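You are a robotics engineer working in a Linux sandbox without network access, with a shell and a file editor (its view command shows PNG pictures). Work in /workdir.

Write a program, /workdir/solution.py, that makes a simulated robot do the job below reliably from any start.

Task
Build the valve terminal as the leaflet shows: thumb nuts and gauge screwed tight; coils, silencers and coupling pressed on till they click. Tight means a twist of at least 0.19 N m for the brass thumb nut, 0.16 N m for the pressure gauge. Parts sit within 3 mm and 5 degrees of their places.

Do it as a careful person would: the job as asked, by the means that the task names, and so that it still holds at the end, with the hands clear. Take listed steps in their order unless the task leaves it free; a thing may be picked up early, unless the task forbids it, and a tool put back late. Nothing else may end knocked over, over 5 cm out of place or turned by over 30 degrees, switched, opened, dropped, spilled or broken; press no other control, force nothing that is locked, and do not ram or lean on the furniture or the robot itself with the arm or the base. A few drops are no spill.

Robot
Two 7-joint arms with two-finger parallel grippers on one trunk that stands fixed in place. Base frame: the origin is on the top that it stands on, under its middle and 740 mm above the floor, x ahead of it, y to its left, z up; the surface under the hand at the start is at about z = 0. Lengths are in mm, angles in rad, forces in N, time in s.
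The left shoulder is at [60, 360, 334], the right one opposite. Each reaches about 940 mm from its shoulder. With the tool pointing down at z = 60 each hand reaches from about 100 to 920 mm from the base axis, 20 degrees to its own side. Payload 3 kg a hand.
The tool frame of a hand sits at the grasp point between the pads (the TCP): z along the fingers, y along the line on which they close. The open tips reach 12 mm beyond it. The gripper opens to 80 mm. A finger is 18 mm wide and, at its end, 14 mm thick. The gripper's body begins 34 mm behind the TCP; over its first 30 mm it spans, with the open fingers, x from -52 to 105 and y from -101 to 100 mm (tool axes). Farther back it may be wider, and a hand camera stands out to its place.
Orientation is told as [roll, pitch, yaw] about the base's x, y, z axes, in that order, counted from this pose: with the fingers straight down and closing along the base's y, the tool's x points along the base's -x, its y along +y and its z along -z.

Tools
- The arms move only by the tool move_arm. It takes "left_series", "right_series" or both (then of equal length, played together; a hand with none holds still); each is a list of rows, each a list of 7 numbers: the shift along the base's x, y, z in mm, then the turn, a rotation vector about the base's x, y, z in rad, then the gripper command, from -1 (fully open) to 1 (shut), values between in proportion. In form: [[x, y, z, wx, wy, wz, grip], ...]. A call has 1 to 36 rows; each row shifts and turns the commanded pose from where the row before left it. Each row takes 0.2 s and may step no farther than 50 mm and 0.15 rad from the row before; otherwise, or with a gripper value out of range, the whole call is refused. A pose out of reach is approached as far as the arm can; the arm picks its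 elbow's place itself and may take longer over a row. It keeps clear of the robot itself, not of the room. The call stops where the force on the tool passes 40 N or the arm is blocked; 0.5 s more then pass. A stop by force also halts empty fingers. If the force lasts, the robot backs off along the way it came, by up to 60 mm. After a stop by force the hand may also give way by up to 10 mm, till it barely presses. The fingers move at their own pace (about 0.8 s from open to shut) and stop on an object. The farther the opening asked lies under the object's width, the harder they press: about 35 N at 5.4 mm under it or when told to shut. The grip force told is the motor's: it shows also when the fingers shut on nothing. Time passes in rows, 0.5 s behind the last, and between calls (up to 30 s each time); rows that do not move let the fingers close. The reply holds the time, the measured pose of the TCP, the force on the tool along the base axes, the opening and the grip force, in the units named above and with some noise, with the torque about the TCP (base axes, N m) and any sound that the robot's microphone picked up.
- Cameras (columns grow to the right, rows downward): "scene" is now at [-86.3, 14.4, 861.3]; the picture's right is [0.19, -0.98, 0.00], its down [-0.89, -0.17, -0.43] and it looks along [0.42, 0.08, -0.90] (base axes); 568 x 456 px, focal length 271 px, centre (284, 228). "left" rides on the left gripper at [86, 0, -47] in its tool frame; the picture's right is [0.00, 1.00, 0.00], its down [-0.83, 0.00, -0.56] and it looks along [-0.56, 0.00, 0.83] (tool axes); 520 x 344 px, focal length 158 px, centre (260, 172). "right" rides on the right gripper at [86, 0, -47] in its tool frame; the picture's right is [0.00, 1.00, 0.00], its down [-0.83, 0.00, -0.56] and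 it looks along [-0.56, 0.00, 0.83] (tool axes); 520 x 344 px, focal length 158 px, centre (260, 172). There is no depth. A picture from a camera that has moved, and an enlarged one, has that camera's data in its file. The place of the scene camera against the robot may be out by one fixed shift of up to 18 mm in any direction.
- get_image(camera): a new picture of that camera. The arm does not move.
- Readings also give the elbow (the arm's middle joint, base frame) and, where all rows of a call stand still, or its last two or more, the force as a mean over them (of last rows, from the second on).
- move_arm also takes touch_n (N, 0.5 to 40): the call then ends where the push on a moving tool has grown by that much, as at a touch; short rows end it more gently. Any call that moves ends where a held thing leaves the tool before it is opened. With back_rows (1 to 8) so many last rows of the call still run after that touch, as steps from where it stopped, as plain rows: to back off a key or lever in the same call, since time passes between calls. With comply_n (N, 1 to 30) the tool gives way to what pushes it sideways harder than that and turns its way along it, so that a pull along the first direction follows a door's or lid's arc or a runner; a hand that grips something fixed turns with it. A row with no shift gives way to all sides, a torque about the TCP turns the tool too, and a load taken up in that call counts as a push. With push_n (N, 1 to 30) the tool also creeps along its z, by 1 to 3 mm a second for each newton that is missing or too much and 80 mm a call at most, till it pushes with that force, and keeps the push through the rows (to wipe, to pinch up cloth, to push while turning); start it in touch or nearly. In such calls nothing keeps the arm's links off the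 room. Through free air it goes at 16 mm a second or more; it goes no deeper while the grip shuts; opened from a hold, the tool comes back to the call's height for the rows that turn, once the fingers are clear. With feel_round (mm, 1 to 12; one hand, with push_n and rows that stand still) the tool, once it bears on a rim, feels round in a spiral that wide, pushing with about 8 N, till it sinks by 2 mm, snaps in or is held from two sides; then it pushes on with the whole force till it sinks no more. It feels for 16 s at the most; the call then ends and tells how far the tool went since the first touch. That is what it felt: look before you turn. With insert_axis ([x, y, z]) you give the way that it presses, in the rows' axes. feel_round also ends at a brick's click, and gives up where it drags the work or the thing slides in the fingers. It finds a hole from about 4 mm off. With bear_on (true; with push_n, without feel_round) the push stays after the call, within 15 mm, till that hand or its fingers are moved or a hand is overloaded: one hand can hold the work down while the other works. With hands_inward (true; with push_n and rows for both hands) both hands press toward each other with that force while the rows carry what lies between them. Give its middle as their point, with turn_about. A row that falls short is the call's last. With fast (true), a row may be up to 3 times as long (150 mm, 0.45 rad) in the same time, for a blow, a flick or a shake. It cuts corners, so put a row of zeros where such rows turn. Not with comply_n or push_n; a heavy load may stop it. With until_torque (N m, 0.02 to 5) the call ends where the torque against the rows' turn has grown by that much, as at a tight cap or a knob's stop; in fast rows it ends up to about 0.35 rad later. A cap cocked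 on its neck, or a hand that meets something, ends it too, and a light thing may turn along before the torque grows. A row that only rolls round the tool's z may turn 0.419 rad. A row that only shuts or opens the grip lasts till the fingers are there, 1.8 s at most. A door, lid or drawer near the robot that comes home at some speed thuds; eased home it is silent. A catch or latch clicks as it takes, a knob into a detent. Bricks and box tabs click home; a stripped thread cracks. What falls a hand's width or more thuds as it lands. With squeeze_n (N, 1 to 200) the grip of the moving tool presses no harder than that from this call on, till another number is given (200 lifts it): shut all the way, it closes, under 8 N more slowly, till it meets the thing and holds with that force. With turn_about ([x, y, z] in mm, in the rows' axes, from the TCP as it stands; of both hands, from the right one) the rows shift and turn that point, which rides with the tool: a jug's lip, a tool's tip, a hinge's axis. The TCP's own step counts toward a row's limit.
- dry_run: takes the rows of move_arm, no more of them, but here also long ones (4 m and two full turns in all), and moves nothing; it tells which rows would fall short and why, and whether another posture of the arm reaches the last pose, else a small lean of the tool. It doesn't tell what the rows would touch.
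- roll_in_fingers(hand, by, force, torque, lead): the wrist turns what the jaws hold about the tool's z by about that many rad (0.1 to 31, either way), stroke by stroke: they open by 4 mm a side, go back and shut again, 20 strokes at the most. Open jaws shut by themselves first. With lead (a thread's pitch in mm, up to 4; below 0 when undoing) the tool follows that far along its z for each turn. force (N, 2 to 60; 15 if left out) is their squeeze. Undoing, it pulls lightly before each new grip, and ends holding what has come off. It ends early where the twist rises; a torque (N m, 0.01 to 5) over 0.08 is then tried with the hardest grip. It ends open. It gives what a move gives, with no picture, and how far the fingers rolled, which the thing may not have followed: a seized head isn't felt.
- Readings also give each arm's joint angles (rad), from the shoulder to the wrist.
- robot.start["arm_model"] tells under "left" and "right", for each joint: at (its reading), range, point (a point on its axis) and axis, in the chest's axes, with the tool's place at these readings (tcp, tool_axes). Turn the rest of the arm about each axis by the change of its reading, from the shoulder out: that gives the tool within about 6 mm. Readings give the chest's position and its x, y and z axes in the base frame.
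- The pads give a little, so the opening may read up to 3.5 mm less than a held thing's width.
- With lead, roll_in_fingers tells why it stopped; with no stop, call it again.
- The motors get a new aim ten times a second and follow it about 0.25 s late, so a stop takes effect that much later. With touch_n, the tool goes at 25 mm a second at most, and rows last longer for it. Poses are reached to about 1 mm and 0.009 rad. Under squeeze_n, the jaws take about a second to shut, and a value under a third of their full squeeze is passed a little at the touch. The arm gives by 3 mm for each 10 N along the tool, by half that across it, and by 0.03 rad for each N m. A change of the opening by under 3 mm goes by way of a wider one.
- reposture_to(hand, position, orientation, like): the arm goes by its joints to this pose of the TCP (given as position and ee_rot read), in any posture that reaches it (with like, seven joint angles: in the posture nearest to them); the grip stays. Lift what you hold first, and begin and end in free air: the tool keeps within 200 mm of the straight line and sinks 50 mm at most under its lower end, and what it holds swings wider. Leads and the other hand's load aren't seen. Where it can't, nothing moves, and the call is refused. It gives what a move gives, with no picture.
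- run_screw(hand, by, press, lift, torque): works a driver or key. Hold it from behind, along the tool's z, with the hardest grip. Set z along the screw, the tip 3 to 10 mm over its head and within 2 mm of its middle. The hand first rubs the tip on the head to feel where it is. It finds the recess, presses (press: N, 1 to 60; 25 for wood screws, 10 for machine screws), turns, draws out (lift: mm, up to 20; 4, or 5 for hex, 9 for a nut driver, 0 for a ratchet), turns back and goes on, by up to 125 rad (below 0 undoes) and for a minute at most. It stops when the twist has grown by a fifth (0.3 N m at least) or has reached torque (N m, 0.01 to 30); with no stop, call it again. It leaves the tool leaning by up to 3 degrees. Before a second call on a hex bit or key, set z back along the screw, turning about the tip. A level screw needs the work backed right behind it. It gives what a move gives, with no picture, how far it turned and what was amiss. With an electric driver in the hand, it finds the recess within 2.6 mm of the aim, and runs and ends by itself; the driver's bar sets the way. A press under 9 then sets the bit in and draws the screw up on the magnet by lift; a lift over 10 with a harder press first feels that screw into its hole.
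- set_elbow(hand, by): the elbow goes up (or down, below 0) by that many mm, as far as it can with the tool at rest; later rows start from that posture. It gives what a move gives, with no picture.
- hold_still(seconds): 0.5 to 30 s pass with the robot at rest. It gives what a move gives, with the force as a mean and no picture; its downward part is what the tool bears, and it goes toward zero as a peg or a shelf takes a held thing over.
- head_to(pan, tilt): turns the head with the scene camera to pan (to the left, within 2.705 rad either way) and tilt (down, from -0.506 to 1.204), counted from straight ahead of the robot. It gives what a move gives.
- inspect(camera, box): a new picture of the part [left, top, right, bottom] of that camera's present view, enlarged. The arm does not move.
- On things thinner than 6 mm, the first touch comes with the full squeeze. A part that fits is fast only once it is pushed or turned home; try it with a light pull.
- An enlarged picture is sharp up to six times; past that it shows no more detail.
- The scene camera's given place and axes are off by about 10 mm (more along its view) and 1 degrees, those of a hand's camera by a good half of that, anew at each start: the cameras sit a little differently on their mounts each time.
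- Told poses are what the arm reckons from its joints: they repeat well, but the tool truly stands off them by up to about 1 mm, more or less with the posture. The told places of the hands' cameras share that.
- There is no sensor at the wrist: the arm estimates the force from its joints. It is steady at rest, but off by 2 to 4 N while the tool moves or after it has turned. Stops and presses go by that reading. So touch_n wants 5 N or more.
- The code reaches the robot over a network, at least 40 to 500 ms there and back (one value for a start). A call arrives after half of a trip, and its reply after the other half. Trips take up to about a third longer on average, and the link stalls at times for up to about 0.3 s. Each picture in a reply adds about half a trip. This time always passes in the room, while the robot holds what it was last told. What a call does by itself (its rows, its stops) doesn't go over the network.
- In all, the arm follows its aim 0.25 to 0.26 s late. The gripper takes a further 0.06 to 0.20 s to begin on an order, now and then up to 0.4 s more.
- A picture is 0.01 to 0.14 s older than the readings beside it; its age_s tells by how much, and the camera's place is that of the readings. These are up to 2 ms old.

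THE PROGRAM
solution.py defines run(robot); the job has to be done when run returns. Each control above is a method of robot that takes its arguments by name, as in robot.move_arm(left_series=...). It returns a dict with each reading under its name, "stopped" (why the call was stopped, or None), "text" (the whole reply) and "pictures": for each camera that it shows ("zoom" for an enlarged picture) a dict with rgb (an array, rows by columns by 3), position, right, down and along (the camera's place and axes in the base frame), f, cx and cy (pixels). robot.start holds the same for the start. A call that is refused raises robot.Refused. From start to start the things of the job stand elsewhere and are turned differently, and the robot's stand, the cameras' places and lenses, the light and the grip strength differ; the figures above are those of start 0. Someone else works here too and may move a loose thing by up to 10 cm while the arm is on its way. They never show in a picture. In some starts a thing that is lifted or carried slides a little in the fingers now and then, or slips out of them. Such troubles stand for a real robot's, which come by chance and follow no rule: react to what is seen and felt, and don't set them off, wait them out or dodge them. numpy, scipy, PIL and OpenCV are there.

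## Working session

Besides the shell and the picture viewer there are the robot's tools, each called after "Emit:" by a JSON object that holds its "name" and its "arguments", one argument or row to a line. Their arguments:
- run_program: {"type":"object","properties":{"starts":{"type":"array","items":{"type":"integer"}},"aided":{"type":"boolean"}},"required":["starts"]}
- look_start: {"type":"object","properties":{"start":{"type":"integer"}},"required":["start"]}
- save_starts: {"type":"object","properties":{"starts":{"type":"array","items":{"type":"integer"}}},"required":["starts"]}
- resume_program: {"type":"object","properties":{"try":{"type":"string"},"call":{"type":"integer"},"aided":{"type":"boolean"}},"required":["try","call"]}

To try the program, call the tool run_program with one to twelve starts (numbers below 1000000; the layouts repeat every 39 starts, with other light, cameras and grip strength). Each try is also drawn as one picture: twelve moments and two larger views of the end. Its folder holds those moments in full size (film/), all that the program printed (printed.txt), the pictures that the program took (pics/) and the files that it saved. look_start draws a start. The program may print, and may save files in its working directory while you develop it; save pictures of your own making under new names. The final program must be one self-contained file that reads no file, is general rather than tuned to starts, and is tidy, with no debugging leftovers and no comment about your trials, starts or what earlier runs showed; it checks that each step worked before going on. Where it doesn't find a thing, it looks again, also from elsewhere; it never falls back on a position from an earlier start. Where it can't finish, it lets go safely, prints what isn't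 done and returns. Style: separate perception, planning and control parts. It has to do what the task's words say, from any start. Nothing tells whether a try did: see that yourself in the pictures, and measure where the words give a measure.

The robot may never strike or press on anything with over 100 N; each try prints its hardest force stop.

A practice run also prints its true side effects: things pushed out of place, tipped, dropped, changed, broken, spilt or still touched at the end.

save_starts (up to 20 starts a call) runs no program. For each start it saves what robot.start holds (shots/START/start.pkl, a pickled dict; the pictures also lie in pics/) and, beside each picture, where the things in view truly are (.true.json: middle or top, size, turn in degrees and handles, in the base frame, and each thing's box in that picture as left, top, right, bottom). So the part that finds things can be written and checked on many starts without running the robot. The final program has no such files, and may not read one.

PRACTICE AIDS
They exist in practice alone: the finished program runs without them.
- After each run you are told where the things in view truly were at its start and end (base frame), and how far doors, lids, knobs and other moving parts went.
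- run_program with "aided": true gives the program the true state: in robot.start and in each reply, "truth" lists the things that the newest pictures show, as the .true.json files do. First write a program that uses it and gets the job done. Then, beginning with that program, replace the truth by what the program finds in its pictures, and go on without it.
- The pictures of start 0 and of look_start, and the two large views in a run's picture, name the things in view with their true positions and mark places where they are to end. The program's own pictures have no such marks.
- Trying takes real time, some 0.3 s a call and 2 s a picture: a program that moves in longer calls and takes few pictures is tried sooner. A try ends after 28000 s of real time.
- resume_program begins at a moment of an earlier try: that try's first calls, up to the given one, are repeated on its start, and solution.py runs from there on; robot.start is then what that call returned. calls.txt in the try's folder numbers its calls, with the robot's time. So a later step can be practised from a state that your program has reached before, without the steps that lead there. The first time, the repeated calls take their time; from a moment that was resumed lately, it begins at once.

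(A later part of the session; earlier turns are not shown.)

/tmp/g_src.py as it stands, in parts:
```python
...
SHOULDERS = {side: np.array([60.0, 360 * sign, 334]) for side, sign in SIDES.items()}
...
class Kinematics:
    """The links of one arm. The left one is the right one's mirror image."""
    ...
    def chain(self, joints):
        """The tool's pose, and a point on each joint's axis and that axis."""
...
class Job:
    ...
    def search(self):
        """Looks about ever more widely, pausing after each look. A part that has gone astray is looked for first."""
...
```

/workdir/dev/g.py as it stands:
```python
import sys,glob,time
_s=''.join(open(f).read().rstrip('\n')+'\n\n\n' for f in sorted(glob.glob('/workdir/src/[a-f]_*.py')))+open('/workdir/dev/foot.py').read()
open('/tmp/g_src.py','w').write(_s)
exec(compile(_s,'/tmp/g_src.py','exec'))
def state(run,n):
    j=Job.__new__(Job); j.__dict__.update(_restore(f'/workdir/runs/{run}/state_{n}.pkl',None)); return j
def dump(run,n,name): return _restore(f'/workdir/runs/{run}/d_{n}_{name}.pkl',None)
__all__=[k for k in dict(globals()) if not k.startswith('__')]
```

```bash
cd /workdir; sed -n 286,380p src/d_planning.py; cat src/e_control.py
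```

```text
        ways = (route(arm, start, goal, turn, bulge, rise, turning)
                for rise in (0, 130) for bulge in (0, -70, 70, -150, 150) for turning in TURNINGS)
        for tools in itertools.islice((way for way in ways if room.is_free(way[:-1], opening, load)), 4):
            traced = arm.trace(joints, tools, load, then)
            if traced and awkwardness(traced.postures[len(tools) - 1]) < tolerable and room.is_free(
                    [leaned for tool, leaned in zip(tools[:-1], traced.tools) if leaned is not tool], opening, load, 4):
                yield traced.tools[:len(tools)], traced.tools[len(tools):]


def joint_route(arm, start, end, room, opening, load):
    """Postures through which the joints can go evenly from one posture to another. None if no free way is found.

    Branches are grown at random from both ends until two of them can be joined.
    """
    ends = [arm.chain(joints)[0] for joints in (start, end)]
    floor = min(70, *(lowest(tool, load) - 1 for tool in ends))
    margin = np.clip(min(room.clearance(tool, opening, load) for tool in ends) - 2, 0, 12)
    reach, tall = max(560, *(arm.polar(tool)[0] + 30 for tool in ends)), room.near(arm.shoulder, 1000, 100)

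    def is_free(joints):
        tool, (_, _, shoulder, elbow, wrist, _, _), _ = arm.chain(joints)
        if lowest(tool, load) < floor or arm.polar(tool)[0] > reach or tool[2, 3] > 650 or min(elbow[2], wrist[2]) < 150:
            return False
        solids, frame = rod(shoulder, elbow, 70)
        return (gaps(solids, carried(inv(frame) @ tool, extent(load))).min() > 0
                and room.near(tool[:3, 3], 330, floor - 15).clearance(tool, opening, load) > margin
                and tall.gap(*rod(elbow, wrist, 70)) > 0)

    def steps(a, b, size):
        return list(np.linspace(a, b, int(np.abs(b - a).max() / size) + 2)[1:])

    def joined(a, b):
        postures = steps(a, b, 0.06 if floor == 70 else 0.015)
        return all(map(is_free, postures[::-5] + postures))

    def nearest(tree, joints):
        return min(tree, key=lambda branch: norm(branch[-1] - joints))

    trees = [[start]], [[end]]
    for attempt in range(400):
        target = RANDOM.uniform(JOINT_LOW + 0.15, JOINT_HIGH - 0.15) if attempt else start
        branch = nearest(trees[attempt % 2], target)
        tip = branch[-1] + unit(target - branch[-1]) * RANDOM.uniform(0.2, 1)
        if joined(branch[-1], tip):
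            trees[attempt % 2].append(branch + [tip])
            first, second = (nearest(tree, tip) for tree in trees)
            if joined(first[-1], second[-1]):
                way, rest = [start], first[1:] + second[::-1]
                while rest:
                    skip = next(k for k in reversed(range(len(rest))) if k == 0 or joined(way[-1], rest[k]))
                    way, rest = way + steps(way[-1], rest[skip], 1.0), rest[skip + 1:]
                return way[1:]
    return None


def drawn_in(arm, tool, radius):
    """The tool shifted toward the arm's column till it is within a radius of it."""
    present, azimuth = arm.polar(tool)
    return moved(tool, min(radius - present, 0) * level(azimuth))


# A way to hold a thing: the tool's pose, the width between the pads, the thing in the tool's frame, and its cost.
Grasp = namedtuple("Grasp", "tool width load cost")
# A pose of the tool at which it takes or leaves a thing, the opening of the fingers there, and the cost of both.
Visit = namedtuple("Visit", "cost tool opening")


def as_held(thing, tool):
    """The thing in the tool's frame. A round thing's own turn tells nothing, so its y is laid along the tool's."""
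    frame = inv(tool) @ thing.pose
    if thing.kind.period == 0:
        frame = frame @ spin(bearing(frame[1, :2]) - PI / 2)
    return Thing(thing.kind, frame, thing.match)


def squared(load):
    """The load as the closing pads leave it: midway between them, and square to them."""
    across = max((sign * load.pose[:3, axis] for axis in (0, 1) for sign in (-1, 1)), key=lambda way: way[1])
    frame = moved(load.pose, turn=np.cross(across, (0, 1, 0)), about=(0, 0, 0))
    return Thing(load.kind, moved(frame, (0, -frame[1, 3], 0)), load.match)


def skew(load):
    """The angle by which the tool leans against the axis of its load."""
    return angle_between(load.pose[:3, 2], (0, 0, -1))


def grasps(thing, leans):
    """Ways to take a thing with the tool leaning by the given angles. The pads close level, or nearly so."""
    part, upright = thing.kind, thing.tilt() < 0.3
    if part.period:
        ways = [(bearing(thing.pose[:3, axis]), width) for axis, width in part.widths.items()
                if abs(thing.pose[2, axis]) < 0.5]
    else:
        bearings = np.arange(12) * PI / 12 if abs(thing.pose[2, 2]) > 0.99 else [bearing(thing.pose[:3, 2]) + PI / 2]
# ======================================================================================================================
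# Control
# ======================================================================================================================

class Mishap(Exception):
    """Something did not go as it was meant to."""


class OutOfReach(Mishap):
    """An arm cannot get to a pose, though it touches nothing."""


class Camera:
    """One of the robot's cameras. Its correction leads from the pose that it tells to its true one."""

    def __init__(self, robot, name):
        picture = robot.start["pictures"][name]
        self.robot, self.name, self.correction = robot, name, np.eye(4)
        self.focal, self.centre = picture["f"], np.array([picture["cx"], picture["cy"]])
        self.size = np.array(np.shape(picture["rgb"])[1::-1])

    def views(self, told, points, zoom, screens):
        """Pictures, enlarged about so many times or more, that together show the points."""
        local = carried(inv(told @ self.correction), points)
        pixels = np.clip(self.centre + self.focal * local[:, :2] / np.maximum(local[:, 2:], 1), 0, self.size)
        low, span = pixels.min(0), np.ptp(pixels, axis=0)
        counts = np.maximum(np.ceil(span * zoom / self.size), 1).astype(int)
        half = self.size * np.clip(np.max((span / counts + 4) / self.size), 1 / 6, 1) / 2
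        views = []
        for index in np.ndindex(*counts):
            middle = np.clip(low + (np.array(index) + 0.5) * span / counts, half, self.size - half)
            reply = self.robot.inspect(camera=self.name, box=[round(x) for x in (*(middle - half), *(middle + half))])
            views.append(View(reply["pictures"]["zoom"], self.correction, screens))
        return views


class Arm:
    """One arm with its gripper and its camera."""

    NOTCH = np.array([1, 1, 1, 0.0087, 0.0087, 0.0087])  # the finest shifts and turns that the arm makes

    def __init__(self, robot, side):
        self.robot, self.side, self.links, self.camera = robot, side, Kinematics(side), Camera(robot, side)
        self.read(robot.start)
        self.mount = inv(self.tool) @ camera_pose(robot.start["pictures"][side])
        self.aim, self.asked, self.grasp = self.tool, 80.0, None

    @property
    def load(self):
        return self.grasp.load if self.grasp else None

    def read(self, reply):
        turn = Rotation.from_euler("xyz", reply[self.side + "_ee_rot"]).as_rotvec()
        self.tool = pose(reply[self.side + "_position"], turn) @ tool_pose((0, 0, 0), 0)
        self.joints, self.opening = np.array(reply[self.side + "_joint angles"]), reply[self.side + "_opening"]
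        return reply

    def look(self, points, zoom=1.0):
        screens = [(fingers(self.opening) + HAND_BODY[:1], self.tool)]
        return self.camera.views(self.tool @ self.mount, points, zoom, screens)

    def rows(self, tools, openings=()):
        """The rows that lead through the poses, rounded as the robot does, but so that the errors don't add up."""
        totals = np.cumsum([np.concatenate(difference(a, b)) for a, b in zip([self.aim, *tools], tools)], 0)
        steps = np.diff(np.c_[totals[:, :3].round(1), totals[:, 3:].round(3)], axis=0, prepend=0)
        return np.c_[steps, 1 - np.r_[openings, [self.asked] * (len(tools) - len(openings))] / 40].tolist()

    def play(self, tools, openings=(), **options):
        """One call of move_arm. Its rows count from the commanded pose, which lies within a notch of the tool."""
        reply = self.read(self.robot.move_arm(**{self.side + "_series": self.rows(tools, openings)}, **options))
        slack = np.clip(np.concatenate(difference(self.tool, tools[-1])), -self.NOTCH, self.NOTCH)
        self.aim = self.tool if reply["stopped"] else moved(self.tool, slack[:3], slack[3:])
        return reply

    def follow(self, tools, **options):
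        """Goes through closely spaced poses."""
        while tools:
            tools = [each for a, b in zip([self.aim, *tools], tools) for each in between(a, b, 49, 0.147)]
            chunk, tools = tools[:36], tools[36:]
            reply = self.play(chunk, **options)
            shift, turn = difference(self.tool, chunk[-1])
            self.check(reply["stopped"])
            if norm(shift) > 12 or norm(turn) > 0.06:
                raise OutOfReach(f"the {self.side} arm fell short of {chunk[-1][:3, 3].round()}")

    def check(self, stopped):
        if stopped:
            raise Mishap(f"the {self.side} arm was stopped: {stopped}")

    def move(self, *goals):
        """Goes straight through poses in free air, leaning the tool where the arm needs that."""
        tools = through(self.aim, goals, 30)
        traced = self.links.trace(self.joints, tools, self.load)
        self.follow(traced.tools if traced else tools)

    def settle(self, goal, point=(0, 0, 0), **options):
        """Goes to a pose, then notch by notch till a point in the tool's frame is as near to its place as can be."""
        self.follow(between(self.aim, goal, 4 if options else 25), **options)
        for _ in range(3):
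            notches = np.r_[carried(goal, point) - carried(self.tool, point), difference(self.tool, goal)[1]] / self.NOTCH
            steps = np.where(np.abs(notches) > 0.64, np.round(notches) + 0.15 * np.sign(notches), 0) * self.NOTCH
            if not steps.any():
                break
            self.follow([moved(self.tool, steps[:3], steps[3:])], **options)

    def lower(self, goal):
        """Goes to a pose slowly, stopping at a touch."""
        self.settle(goal, touch_n=8)

    def rise(self, height=CLEAR_HEIGHT):
        """Goes straight up, gently at first, till it clears a height or as far as it can."""
        goal = lifted(self.aim, self.load, height)
        way = goal[2, 3] - self.aim[2, 3]
        if way > 8:
            with contextlib.suppress(OutOfReach):
                self.move(*(raised(self.aim, step) for step in (4, 15) if step < way), goal)

    def grip(self, opening):
        """Opens or shuts the fingers. A stop by force halts them, so they are told again after one."""
        self.asked = min(opening, 80.0)
        for _ in range(3):
            if not self.play([self.aim])["stopped"]:
                break

    def holds(self):
        return self.grasp is not None and -3.5 < self.opening - self.grasp.width < 2.5

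    def take(self, grasp):
        self.grip(0)
        self.grasp = grasp
        if not self.holds():
            raise Mishap(f"the fingers closed to {self.opening} mm instead of {grasp.width} mm")

    def release(self, opening):
        self.grasp = None
        self.grip(opening)

    def press(self, force, seconds, **options):
        """Presses straight down with a force, creeping on till it meets something. Tells whether it clicked."""
        text = self.play([self.aim] * min(int(seconds / 0.2) + 1, 36), push_n=force, insert_axis=[0, 0, -1], **options)["text"]
        return any(line.startswith("heard") and ("snap" in line or "click" in line) for line in text.splitlines())

    def rolled(self, angle, sink=0.0, pace=0.41):
        count = int(abs(angle) / pace) + 1
        return [moved(self.aim, (0, 0, -sink * k / count), (0, 0, angle * k / count)) for k in range(1, count + 1)]

    def screw(self, angle, torque, pace=0.41):
        """Turns what the fingers hold down its thread. Gives how far it turned, and whether the torque stopped it."""
        before = heading_of(self.tool)
        stopped = self.play(self.rolled(-angle, angle / (2 * PI) * THREAD_PITCH, pace), until_torque=torque)["stopped"]
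        if stopped and "torque" not in stopped:
            self.check(stopped)
        return angle / 2 + wrapped(before - heading_of(self.tool) - angle / 2), bool(stopped)

    def regrip(self, goal, opening):
        """Opens the fingers, turns the tool back to a pose against the way of screwing, and shuts them again."""
        tools = [self.aim, *self.rolled(wrapped(heading_of(goal) - heading_of(self.aim) - 2) + 2), goal]
        self.check(self.play([*tools, goal], [opening] * len(tools))["stopped"])

    def reaches(self, tools):
        samples = [tools[k] for k in np.unique(np.linspace(0, len(tools) - 1, 36).round().astype(int))]
        try:
            return "every row is in reach" in self.robot.dry_run(**{self.side + "_series": self.rows(samples)})["text"]
        except self.robot.Refused:
            return False

    def swing(self, goal, room, then):
        """Goes to a pose by rows, if there is a free way from the present posture. Tells whether it did."""
        ways = routes(self.links, self.joints, self.tool, goal, then, room, max(self.opening, self.asked), self.load)
        for tools, onward in itertools.islice(ways, 3):
            if self.reaches(tools + onward):
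                with contextlib.suppress(OutOfReach):
                    self.follow(tools)
                    return True
                break
        return False

    def reposture(self, joints, room):
        """Goes to a posture by the joints, if there is a free way. Tells whether it did."""
        for _ in range(2):
            way = joint_route(self.links, self.joints, joints, room, self.opening, self.load)
            if not way:
                break
            with contextlib.suppress(self.robot.Refused):
                for posture in way:
                    tool = self.links.chain(posture)[0] @ tool_pose((0, 0, 0), 0)
                    angles = Rotation.from_matrix(tool[:3, :3]).as_euler("xyz")
                    reply = self.read(self.robot.reposture_to(hand=self.side, position=tool[:3, 3].tolist(),
                                                              orientation=angles.tolist(), like=posture.tolist()))
                    self.aim = self.tool
                    self.check(reply["stopped"])
                return True
        return False

    def gets_to(self, goal, room, then=()):
        """Tries to go to a pose in free air, in a posture from which it gets on through the poses that come then."""
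        self.rise()
        nearby = abs(self.links.polar(goal)[1] - self.links.polar(self.tool)[1]) < 1.6
        if nearby and lowest(self.tool, self.load) > CLEAR_HEIGHT - 12 and self.swing(goal, room, then):
            return True
        return any(self.reposture(joints, room) and self.swing(goal, room, then)
                   for joints in itertools.islice(self.links.arrivals(self.joints, goal, then, self.load), 4))

    def travel(self, goal, room, then):
        if not self.gets_to(goal, room, then):
            raise OutOfReach(f"the {self.side} arm finds no way to {goal[:3, 3].round()}")

    def park(self, room):
        self.rise()
        if not self.reposture(PARKED, room):
            self.travel(self.links.chain(PARKED)[0], room, ())
```

```bash
cd /workdir; cat src/f_job.py; cat dev/t42.py
```

```text
# ======================================================================================================================
# The job
# ======================================================================================================================

def around(point, reach, height=0.0):
    """The corners of a box on the table round a point."""
    return np.array([*point[:2], height / 2]) + CORNERS * (reach, reach, height / 2)


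class Job:
    """Works through the leaflet's steps with one arm at a time, while the other waits at the side."""

    ATTEMPTS = 20

    def __init__(self, robot):
        self.robot, self.scene = robot, Camera(robot, "scene")
        self.arms = {side: Arm(robot, side) for side in SIDES}
        self.arm = self.bench = self.planner = None
        self.aim = self.last_seen = None
        self.agenda, self.astray, self.unconfirmed, self.failures = list(agenda()), False, False, 0

    # Getting to know the bench ----------------------------------------------------------------------------------------

    def overview(self, pan, points):
        self.robot.head_to(pan=pan, tilt=1.2)
        told = camera_pose(self.robot.get_image(camera="scene")["pictures"]["scene"])
        screens = MAST_SCREENS + [each for arm in self.arms.values() for each in arm.links.screens(arm.joints)]
        return self.scene.views(told, points, 4.2, screens)

    def sight_manifold(self):
        """Finds the manifold with the scene camera. Gives it, the head's pan and the views."""
        region = np.array([350, 0, 0]) + CORNERS * (270, 700, 0)
        for pan, yaws in ((0, 3), (0.5, 105), (-0.5, 105)):
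            views = self.overview(pan, region)
            manifold = find_manifold(views, region.min(0), region.max(0), 0.03 * np.arange(-yaws, yaws + 1))
            if manifold and manifold.match > 0.5:
                return manifold, pan, views
        raise Mishap("the manifold was not found")

    def calibrate_hand(self, arm, manifold):
        """Finds how a hand's camera sits on its mount. Gives the manifold's pose as that arm measures it, or None."""
        room = Room([Thing(SURROUNDINGS, manifold), usual_leaflet(manifold)])
        top = carried(manifold, MANIFOLD.solids[0].middle + CORNERS * (80, 125, 14))
        views, sightings = [], []
        for tool in calibration_poses(arm.links, manifold):
            if arm.gets_to(tool, room):
                view, = arm.look(top)
                yaws = bearing(manifold[:3, 0]) + 0.03 * np.arange(-1, 2)
                sighting = find_manifold([view], top.min(0) - 30, top.max(0) + 30, yaws)
                views.append(view)
                if sighting:
                    sightings.append((view, sighting.pose))
        arm.park(room)
        arm.camera.correction, measured = calibrate_closely(views, sightings, manifold) or (np.eye(4), None)
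        return measured

    def prepare(self):
        """Parks the arms, calibrates the cameras on the manifold, and takes stock of the bench."""
        for arm in self.arms.values():
            arm.rise(308)
            arm.move(drawn_in(arm.links, arm.aim, 420))
            arm.park(Room([Thing(UNSEEN, pose())]))
        sighting, self.pan, views = self.sight_manifold()
        frames, rough = {}, raised(sighting.pose, -sighting.pose[2, 3])
        for arm in sorted(self.arms.values(), key=lambda arm: arm.links.polar(rough)[0]):
            frame = self.calibrate_hand(arm, next(iter(frames.values()), rough))
            if frame is not None:
                frames[arm.side] = frame
        if not frames:
            raise Mishap("neither hand's camera made out the manifold")
        self.bench = Bench(frames)
        self.planner = Planner(self.bench)
        self.scene.correction = calibrate(views, [(views[0], sighting.pose)], self.bench.frame, 0.01)[0]
        views = self.overview(self.pan, self.bench.spots)
        behind = around(carried(self.bench.frame, (280, 0, 0)), 280)
        leaflet = find_leaflet(Ground(views, behind.min(0), behind.max(0)), self.bench.frame)
        self.bench.fix(leaflet or usual_leaflet(self.bench.frame))
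        self.bench.take_stock(views, self.bench.spots)
        return True

    def use(self, side):
        """Makes one arm, or none, the working one, after parking the one that has worked so far."""
        if self.arm and self.arm.side != side:
            self.arm.park(self.planner.room())
        self.arm = self.arms.get(side)

    def look_over(self, point, heading=0.0):
        """Takes stock round a point with a hand's camera."""
        room, busy = self.planner.room(), self.arm and self.arm.side
        options = [(cost + (side != busy), side, tool) for side, links in self.planner.arms.items()
                   for cost, tool in itertools.islice(lookouts(links, point * (1, 1, 0), heading, room), 2)]
        self.bench.seen |= norm(self.bench.spots[:, :2] - point[:2], axis=1) < 40
        for _, side, tool in sorted(options, key=lambda option: option[0]):
            self.use(side)
            self.arm.asked = 80.0
            if self.arm.gets_to(tool, room):
                self.bench.take_stock(self.arm.look(around(point, 200, 50), 1.9), around(point, 240))
                return

    def search(self):
        """Looks about ever more widely, pausing after each look. A part that has gone astray is looked for first."""
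        if self.astray:
            self.look_over(self.last_seen, heading_of(self.arm.tool))
            self.astray = False
        yield
        if self.last_seen is not None:
            for heading in (PI / 2, -PI / 2):
                self.look_over(self.last_seen, heading)
                yield
            self.use(None)
            self.bench.seen[:] = False
            self.bench.take_stock(self.overview(self.pan, self.bench.spots), self.bench.spots)
            yield
        for heading in (0.0, PI):
            while (spot := blind_spot(self.bench.spots[~self.bench.seen], self.bench.frame)) is not None:
                self.look_over(spot, heading)
                yield
            self.bench.seen[:] = heading > 0

    # Taking a part ----------------------------------------------------------------------------------------------------

    def choose(self, step, things):
        """A plan for one of the things that the step can use, else for one that is in the way of these."""
        busy, parts = self.arm and self.arm.side, [thing for thing in things if thing.kind in PARTS]
        wanted = [thing for thing in parts if thing.kind is step.part]
        plan = (self.planner.plan(step, list(filter(self.planner.is_urgent, parts)), busy)
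                or self.planner.plan(step, wanted, busy) or self.planner.drag(wanted))
        hemmed_in = [thing for thing in self.bench.loose if thing.kind is step.part]
        for reach in (35, 110):
            plan = plan or self.planner.plan(step, [thing for thing in parts if thing.kind is not step.part
                                                    and distance(thing.points(), hemmed_in) < reach], busy)
        if wanted and not plan:
            self.last_seen = wanted[0].middle
        return plan

    def go_above(self, plan):
        self.use(plan.side)
        self.aim, self.last_seen, self.arm.asked = plan.pick.tool, plan.thing.middle, min(plan.pick.opening, 80.0)
        self.arm.travel(lifted(self.aim, plan.grasp and plan.grasp.load), self.planner.room(), then=[self.aim])

    def approach(self, step):
        """Brings a hand over a part for the step. Gives a plan made from a close look at it, and that look."""
        for _ in self.search():
            for _ in range(4):
                plan = self.choose(step, self.bench.loose)
                if not plan:
                    break
                self.go_above(plan)
                views = self.arm.look(np.vstack([around(plan.thing.middle, 65, 30), plan.thing.points()]))
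                plan.thing.match = 0.0
                found = self.bench.take_stock(views, around(plan.thing.middle, 170))
                plan = self.choose(step, [thing for thing in found if norm(thing.middle - plan.thing.middle) < 35])
                if plan and plan.side == self.arm.side:
                    if norm(difference(self.aim, plan.pick.tool)[1]) > 0.15:
                        self.go_above(plan)
                    return plan, views
        raise LookupError(f"no {step.part.name} was found that the hands can take")

    def drag(self, plan):
        """Presses on a part with the fingertips and draws it over the table."""
        arm, tool = self.arm, plan.pick.tool
        arm.move(lifted(tool), raised(tool, 10))
        arm.lower(raised(tool, 4))
        arm.press(7, 1.4)
        arm.play(between(arm.aim, moved(arm.aim, plan.drag), 5), push_n=7)
        self.bench.loose.remove(plan.thing)
        self.bench.loose.append(Thing(plan.thing.kind, moved(plan.thing.pose, plan.drag)))
        arm.rise()

    def fetch(self, plan, views):
        """Takes up a part, after a last look from just above it."""
        arm, thing = self.arm, plan.thing
        hover = lifted(plan.pick.tool, height=thing.points()[:, 2].max() + 8)
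        arm.move(lifted(hover), hover)
        close = arm.look(carried(thing.pose, thing.kind.middle + CORNERS * (thing.kind.size / 2 + 10)))
        latest = fit_pose(close, thing, ON_LEVEL, self.bench.built())
        if latest.match < 0.4 or norm(latest.middle - thing.middle) > 3:
            raise Mishap(f"the {thing.kind.name} is not where it was seen")
        change = fit_pose(views + close, latest, ON_LEVEL, self.bench.built(), reach=1.5).pose @ inv(thing.pose)
        if not thing.kind.period and thing.tilt() < 0.3:
            change = pose(carried(change, thing.middle) - thing.middle)
        arm.move(change @ hover)
        arm.lower(change @ plan.pick.tool)
        arm.take(plan.grasp._replace(load=squared(as_held(Thing(thing.kind, change @ thing.pose), arm.tool))))
        self.bench.loose.remove(thing)
        self.failures = 0
        arm.rise()

    # Putting it on ----------------------------------------------------------------------------------------------------

    def check_load(self):
        """Looks how the part sits in the fingers."""
        arm, kind = self.arm, self.arm.load.kind
        if not arm.holds():
            raise Mishap(f"the {kind.name} has left the fingers")
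        corners = carried(arm.load.pose, kind.middle + CORNERS * (kind.size / 2 + 8))
        load = fit_load(arm.look(carried(arm.tool, corners)), arm.tool, arm.load)
        if load.match > 0.3:
            arm.grasp = arm.grasp._replace(load=load)

    def carry(self, choose_place, above):
        """Carries the part to just above a place, looking at it on the way and choosing anew if it has slid."""
        arm = self.arm
        for _ in range(3):
            place, load = choose_place(), arm.load
            if place.tool is None:
                return None
            self.aim = place.tool
            arm.travel(lifted(raised(place.tool, above), load), self.planner.room(), [raised(place.tool, above), place.tool])
            arm.move(raised(place.tool, above + 12))
            self.check_load()
            shift, turn = difference(load.pose, arm.load.pose)
            if norm(shift) < 2 and norm(turn) < 0.05:
                place = place._replace(tool=place.tool @ load.pose @ inv(arm.load.pose))
                arm.settle(raised(place.tool, above), arm.load.pose[:3, 3])
                return place
        raise Mishap(f"the {arm.load.kind.name} keeps sliding in the fingers")

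    def set_down(self):
        """Sets the part down in a free place, from which it is easier to take."""
        arm = self.arm
        place = self.carry(lambda: self.planner.resting(arm.side, arm.grasp), 5)
        if not place:
            raise Mishap(f"there is no place to set the {arm.load.kind.name} down")
        arm.press(6, 1.2)
        thing = Thing(arm.load.kind, arm.tool @ arm.load.pose)
        arm.release(place.opening)
        self.bench.loose.append(thing)
        self.planner.detours.append(thing.kind)
        self.last_seen = thing.middle
        arm.rise()

    def insert(self, step):
        """Pushes the part from just above its seat onto it, or onto the beginning of its thread."""
        arm, part = self.arm, step.part

        def short():
            return (arm.tool @ arm.load.pose)[2, 3] - step.seat[2, 3] - part.thread

        engaged = (part.entry - part.thread) / 2
        clicked, before = False, np.inf
        while not clicked and 1 < short() < before - 1:
            before, clicked = short(), arm.press(8, short() / 12 + 0.8, comply_n=3)
        if not clicked and short() > engaged:
            clicked = arm.press(10, 1, feel_round=3)
        for force in (16, 24, 30) if part.clicks else ():
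            if not clicked and short() < engaged:
                clicked = arm.press(force, 1.5, comply_n=3)
        if not clicked and (part.clicks or short() > engaged):
            raise Mishap(f"the {part.name} stays {short():.1f} mm short of its seat")

    def sight_on_seat(self, step):
        """The part as the hand's camera sees it on its seat or on its thread. None if it does not show there."""
        seat, part = self.bench.seat(step, self.arm.side), step.part
        views = self.arm.look(carried(seat, part.middle + CORNERS * (part.size / 2 + 14)))
        return fit_seated(views, Thing(part, seat), [each for each in self.bench.built()
                                                     if each is not self.bench.on_seat(step)])

    def confirm(self, step):
        """Makes sure that the part is on its seat, looking from other sides if need be."""
        arm, seat = self.arm, self.bench.seat(step, self.arm.side)
        self.last_seen, self.astray = seat[:3, 3], True
        arm.rise()
        others = lookouts(arm.links, seat[:3, 3], heading_of(arm.tool) + PI / 2, self.planner.room())
        for _, tool in [(0, arm.aim), *itertools.islice(others, 0, 4, 3)]:
            if (tool is arm.aim or arm.gets_to(tool, self.planner.room())) and self.sight_on_seat(step):
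                self.bench.seated.append(Thing(step.part, raised(seat, step.part.thread)))
                self.astray = self.unconfirmed = False
                return True
        self.unconfirmed = False
        raise Mishap(f"the {step.part.name} is not seen on its seat")

    def put_on(self, step):
        """Gets a part and puts it on. Tells whether it did, or only moved a part to get at it better."""
        if self.unconfirmed:
            return self.confirm(step)
        if not (self.arm and self.arm.grasp):
            plan, views = self.approach(step)
            if not plan.grasp:
                self.drag(plan)
                return False
            self.fetch(plan, views)
        arm, part = self.arm, step.part
        place = arm.load.kind is part and self.failures < 2 and self.carry(
            lambda: self.planner.seating(arm.side, step, arm.grasp), part.entry - part.thread + 5)
        if not place:
            self.set_down()
            return False
        self.insert(step)
        self.unconfirmed = True
        arm.release(place.opening)
        return self.confirm(step)

    # Screwing ---------------------------------------------------------------------------------------------------------

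    def grip_on_thread(self, step, height):
        """Grips the part where it stands on its thread, at a height over its seat. Gives the way to turn it."""
        stroke = self.planner.stroke(step, self.arm and self.arm.side)
        if not stroke:
            raise LookupError(f"neither hand can turn the {step.part.name}")
        self.use(stroke.side)
        arm, self.aim, self.arm.asked = self.arm, stroke.tool, stroke.opening
        sweep = [moved(stroke.tool, turn=(0, 0, -angle)) for angle in np.linspace(0, stroke.angle, 4)]
        arm.travel(lifted(stroke.tool), self.planner.room(), then=sweep)
        arm.move(raised(stroke.tool, height + 16))
        arm.lower(raised(stroke.tool, height))
        arm.grip(0)
        if abs(arm.opening - step.part.widths[1]) > 3.5:
            raise Mishap(f"the fingers closed to {arm.opening} mm on the {step.part.name}")
        return stroke

    def run_down(self, step, stroke, gap):
        """Turns the gripped part till, by the count of its turns, only a gap is left under it."""
        arm, thing = self.arm, self.bench.on_seat(step)
        while (height := thing.pose[2, 3] - step.seat[2, 3]) > gap + 0.05:
            turned, stopped = arm.screw(min(stroke.angle, (height - gap) / THREAD_PITCH * 2 * PI), 0.45)
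            thing.pose = raised(thing.pose, -turned / (2 * PI) * THREAD_PITCH)
            arm.regrip(raised(stroke.tool, thing.pose[2, 3] - step.seat[2, 3]), stroke.opening)
            if stopped and turned < 0.8:
                break

    def tighten(self, step, stroke):
        """Turns the gripped part slowly till, twice in a row, a fresh grip at once meets more than the twist asked.

        The arm's reading of the twist wanders, hence the margin. It shrinks if the pads slip before it is reached.
        """
        arm, firm, total = self.arm, 0, 0.0
        while firm < 2 and total < 4 * PI:
            margin = np.interp(total, (PI, 3 * PI), (0.14, 0.03))
            turned, stopped = arm.screw(min(stroke.angle, 2.0), TIGHT[step.part] + margin, pace=0.1)
            firm, total = firm + 1 if stopped and turned < 0.6 else 0, total + max(turned, 0.3)
            arm.regrip(stroke.tool, stroke.opening)
        return firm == 2

    def screw(self, step, tight):
        """Screws a part down till it nearly bears on its seat, and then tight if asked."""
        thing = self.bench.on_seat(step)
        stroke = self.grip_on_thread(step, thing.pose[2, 3] - step.seat[2, 3])
        self.run_down(step, stroke, 0.3)
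        firm = tight and self.tighten(step, stroke)
        self.arm.grip(stroke.opening)
        self.arm.rise()
        seen = self.sight_on_seat(step)
        if seen and seen.pose[2, 3] > step.seat[2, 3] + 1.5:
            thing.pose = seen.pose
            raise Mishap(f"the {step.part.name} stays {seen.pose[2, 3] - step.seat[2, 3]:.1f} mm over its seat")
        if tight and not firm:
            raise Mishap(f"the twist on the {step.part.name} does not rise to {TIGHT[step.part]} N m")
        return True

    # The whole --------------------------------------------------------------------------------------------------------

    def recover(self, mishap):
        """Backs away after a mishap, with open fingers unless they still hold their part."""
        print(f"trying again: {mishap}")
        arm = self.arm
        if not arm:
            return
        if self.aim is not None:
            self.planner.setbacks += [(arm.side, self.aim)] * (1 + isinstance(mishap, OutOfReach))
        self.failures += 1
        if arm.grasp and not arm.holds():
            self.last_seen, self.astray = arm.tool[:3, 3], True
        if arm.asked == 0 and not arm.holds():
            arm.release(arm.opening + 8)
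        arm.play(between(arm.aim, lifted(arm.aim, arm.load), 15))

    def persist(self, action, *arguments):
        """Repeats an action until it tells that it has worked."""
        for _ in range(self.ATTEMPTS):
            try:
                if action(*arguments):
                    return
            except (Mishap, self.robot.Refused) as mishap:
                self.recover(mishap)
        raise LookupError("too many attempts have failed")

    def build(self):
        self.persist(self.prepare)
        while self.agenda:
            work, step = self.agenda[0]
            self.last_seen, self.planner.detours = None, []
            if work == PUT_ON:
                self.persist(self.put_on, step)
            else:
                self.persist(self.screw, step, work == TIGHTEN)
            self.agenda.pop(0)

    def withdraw(self):
        """Sets down what the hand may still hold, and parks the arm."""
        if self.arm and self.arm.grasp:
            self.set_down()
        self.use(None)
        return True


def run(robot):
    job = Job(robot)
    for stage in (job.build, lambda: job.persist(job.withdraw)):
        try:
            stage()
        except (Mishap, LookupError, robot.Refused) as trouble:
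            print(f"giving up: {trouble}")
    for work, step in job.agenda:
        print(f"not done: {work} the {step.part.name}")
import re,glob,numpy as np,pickle
from g import *
from u import show
R=[]
for f in sorted(glob.glob('/workdir/runs/022_start*/out.txt')):
    run=f.split('/')[-2]; ns=sorted(int(x.split('_')[-1][:-4]) for x in glob.glob(f'/workdir/runs/{run}/state_*.pkl')); S={}
    last={}
    for l in open(f):
        if not l.startswith('  #'): continue
        h='left' if 'left' in l[:60] else 'right' if 'right' in l[:60] else None
        if not h or 'dry' in l[:14] or 'inspect' in l: continue
        v=[np.array(eval(x)) for x in re.findall(r'\[[-0-9., e]+\]',l)]; n=int(l.split()[0][1:])
        if 'reposture_to' in l and h in last and n>ns[0]:
            m=max(x for x in ns if x<n)
            if m not in S: S[m]=state(run,m).planner.room()
            K=Kinematics(h); T,P,_=K.chain(v[2])
            if v[0][0]>200 and K.polar(T)[0]>220 and min(norm(v[0][:2]-s[:2]) for s in SHOULDERS.values())>220:
                cl=[]
                for q in np.linspace(last[h],v[2],8):
                    T,P,_=K.chain(q); pts=S[m].points
                    cl.append((gaps(HAND_BODY+fingers(56),carried(inv(T),pts)).min(),gaps(rod(P[3],P[4],55)[0],carried(inv(rod(P[3],P[4],55)[1]),pts)).min(),gaps(rod(P[3],P[4],1)[0],carried(inv(rod(P[3],P[4],1)[1])@T,Room.HAND_POINTS[Room.HAND_POINTS[:,2]>-101])).min()))
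                R.append((run[-2:],n,'REFUSED' in l,np.min(cl,0),v[2],cl[-1]))
        if 'REFUSED' not in l and len(v[-1])==7 and ' q [' in l: last[h]=v[-1]
im=np.full((500,1500,3),255,np.uint8)
for r in sorted(R,key=lambda r:r[2]):
    c=(255,0,0) if r[2] else (0,0,0)
    cv2.circle(im,(int(min(r[3][0],240)*2),int(500-r[3][2]*2)),3,c,-1)
    cv2.circle(im,(int(750+r[4][4]*75),int(400-r[4][5]*150)),3,c,-1)
    cv2.circle(im,(int(1300+r[4][6]*75),int(400-r[4][5]*150)),3,c,-1)
for g in range(0,500,100): cv2.line(im,(0,g),(1500,g),(200,)*3); cv2.line(im,(g,0),(g,500),(200,)*3)
show(im)
```

```bash
cd /workdir/dev; export OMP_NUM_THREADS=1 OPENBLAS_NUM_THREADS=1; cat > t43.py <<'E'
import re,glob,numpy as np,pickle
from g import *
np.set_printoptions(precision=2,suppress=True,linewidth=200)
for f in sorted(glob.glob('/workdir/runs/022_start*/out.txt')):
    run=f.split('/')[-2]; last={}; seen=[]; op={}
    for l in open(f):
        if not l.startswith('  #'): continue
        h='left' if 'left' in l[:60] else 'right' if 'right' in l[:60] else None
        if not h or 'dry' in l[:14] or 'inspect' in l: continue
        v=[np.array(eval(x)) for x in re.findall(r'\[[-0-9., e]+\]',l)]; n=int(l.split()[0][1:])
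        if 'reposture_to' in l and h in last and 'REFUSED' in l:
            K=Kinematics(h); T,P,_=K.chain(v[2]); T0=K.chain(last[h])[0]
            if v[0][0]>200 and min(norm(v[0][:2]-s[:2]) for s in SHOULDERS.values())>220 and all(norm(v[2]-s)>0.9 for s in seen):
                seen.append(v[2])
                print(run[-2:],n,h[0],op.get(h),T0[:3,3].round(),v[0].round(),last[h],v[2])
        if 'REFUSED' not in l and len(v[-1])==7 and ' q [' in l:
            last[h]=v[-1]; m=re.search(r' o(pen)? ([0-9.]+)',l); op[h]=m and m.group(2)
E
python t43.py; grep -h REFUSED ../runs/022_*/out.txt | sed 's/.*REFUSED//' | sort | uniq -c; grep -m2 reposture ../runs/022_start48/out.txt
```

```text
43 144 l 55.5 [346. 106. 119.] [364. -21. 149.] [-0.5  0.2  1.4  2.7  1.8 -0.1 -0.9] [-0.28  0.29  1.22  2.57  1.06  0.09 -1.76]
43 144 l 55.5 [346. 106. 119.] [384.   1. 193.] [-0.5  0.2  1.4  2.7  1.8 -0.1 -0.9] [-0.61 -0.14  1.57  2.57  1.56  0.21  0.03]
43 146 l 55.5 [346. 106. 119.] [405.   3. 106.] [-0.5  0.2  1.4  2.7  1.8 -0.1 -0.9] [ 0.13  0.32  0.72  2.51  0.88  0.09 -0.08]
43 316 l 69.8 [366. 247.  88.] [336. 267. 128.] [-1.   0.3  1.3  2.7 -0.6  0.8  0.1] [-1.69  0.66  1.85  2.9  -1.05  0.94  0.21]
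43 331 l 73.8 [341. 267.  14.] [446.  79. 116.] [ 0.7  0.5 -0.6  2.6 -2.  -0.3  1.2] [ 1.52  0.39 -1.01  2.46 -1.63 -0.11  1.07]
43 450 l 70.0 [  41. -193.  400.] [558.   9. 492.] [ 1.   0.   0.7  1.9 -0.3  1.3 -0.3] [ 0.51 -0.08  0.21  1.91 -0.59  0.97 -0.45]
44 93 l 55.4 [334. 104. 104.] [342.  66. 107.] [-0.   0.2  1.   2.7  1.7 -0.2 -0.2] [ 0.41  0.09  0.51  2.77  0.84  0.09 -0.45]
44 94 l 55.4 [334. 104. 104.] [390.  53. 150.] [-0.   0.2  1.   2.7  1.7 -0.2 -0.2] [-0.6   0.28  1.47  2.68  1.16 -0.11 -1.57]
44 120 l 55.4 [345. 184. 113.] [365.  87. 137.] [-0.8  0.2  1.6  2.8  1.8 -0.2 -1.1] [-0.75 -0.1   1.66  2.72  1.57  0.16 -0.14]
48 90 l 55.5 [420. 247. 124.] [419. 143. 120.] [-0.2  0.1  0.8  2.7  1.8 -0.2 -0.7] [ 0.27  0.06  0.39  2.74  0.9   0.1  -0.82]
48 90 l 55.5 [420. 247. 124.] [419. 135. 129.] [-0.2  0.1  0.8  2.7  1.8 -0.2 -0.7] [-0.38  0.06  1.04  2.75  0.89  0.1  -0.81]
48 124 l 74.5 [262. 355. 107.] [529. 453. 214.] [ 1.4  0.2 -1.5  2.8 -2.7 -0.4 -2.1] [ 0.87 -0.04 -1.27  2.5  -1.97 -0.05 -1.7 ]
48 159 l 55.5 [420. 290.  94.] [456. 145. 115.] [ 1.   0.2 -1.   2.7 -1.8 -0.1 -1.9] [ 0.91  0.15 -0.48  2.64 -0.89  0.14 -1.29]
48 187 l 55.1 [432. 235. 123.] [455.  81. 150.] [-0.9  0.2  1.4  2.7  1.7 -0.1 -1.1] [-0.7   0.34  1.32  2.6   0.92  0.08 -1.83]
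48 187 l 55.1 [432. 235. 123.] [468. 117. 186.] [-0.9  0.2  1.4  2.7  1.7 -0.1 -1.1] [-0.89 -0.14  1.55  2.59  1.54  0.23 -0.14]
49 341 r 74.1 [ 110. -100.   34.] [341. -20. 203.] [ 1.4  0.3  0.2  2.7  2.4 -0.1  1.7] [ 0.02 -0.1   1.07  2.56  2.24 -0.06  0.57]
49 508 r 23.9 [ 503. -509.  112.] [ 460. -416.  103.] [ 0.1  0.2 -0.5  2.6 -0.9  0.1  0. ] [ 0.54  0.24 -0.89  2.63 -1.68 -0.17  0.16]
49 509 r 23.9 [ 539. -397.  204.] [ 469. -390.  191.] [-0.4 -0.   0.1  2.6 -1.4 -0.1  0.1] [-1.41 -0.16  1.06  2.63 -1.96 -0.27  0.21]
49 509 r 23.9 [ 539. -397.  204.] [ 580. -450.  222.] [-0.4 -0.   0.1  2.6 -1.4 -0.1  0.1] [-0.54  0.04  0.23  2.61 -0.61 -0.16  0.42]
54 131 l 55.5 [262. -90. 169.] [307. -90. 135.] [ 2.1  0.4 -1.2  2.4 -1.7 -0.4  1.5] [ 1.74  0.37 -0.86  2.4  -1.51 -0.22  0.58]
54 319 l 73.8 [-285.   45.  171.] [385. -27. 251.] [ 1.8  0.   0.6  2.6 -0.8  0.4 -2.6] [ 1.2  -0.01 -0.15  2.37 -0.93  0.94 -2.14]
54 320 l 73.8 [-221.  -34.  158.] [372. -51. 299.] [ 1.7  0.1  0.5  2.5 -0.6  0.5 -2.5] [ 0.77 -0.17  0.2   2.44 -0.41  0.61 -1.7 ]
54 323 l 73.8 [-339.   66.  533.] [201. -91. 489.] [ 1.5 -0.4  0.7  1.9  0.6  1.5 -1.5] [ 0.7  -0.37  0.38  2.06  0.43  1.39 -1.04]
54 341 r 42.0 [ 23. 181.  96.] [ 486. -165.  371.] [ 1.2  0.4  0.4  2.3 -0.2  0.4  0.3] [ 0.51 -0.26  0.01  2.26 -0.29  1.17 -0.21]
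    256  it found no way there; nothing moved
  #3 t6 reposture_to {hand: right, position: [481.02, -429.47, 322.15], orientation: [-0.0, -0.0, -0.58], like: [-0.3, -0.36, 0.13, 2.47, 0.05, 1.02, 0.37]} [481.0, -430.1, 322.0] [-0.002, 0.0, -0.576] F [2.1, -1.3, -3.5] T -0.09 o 80.0 q [-0.3, -0.4, 0.1, 2.5, 0.0, 1.0, 0.4]
  #4 t8 reposture_to {hand: right, position: [339.16, -691.72, 323.38], orientation: [-0.01, -0.0, -1.15], like: [-1.07, -0.34, 0.19, 2.45, 0.07, 1.03, 0.23]} [338.6, -691.7, 323.4] [0.002, 0.002, -1.157] F [2.8, -1.4, -3.3] T -0.04 o 80.0 q [-1.1, -0.3, 0.2, 2.4, 0.1, 1.0, 0.2]
```

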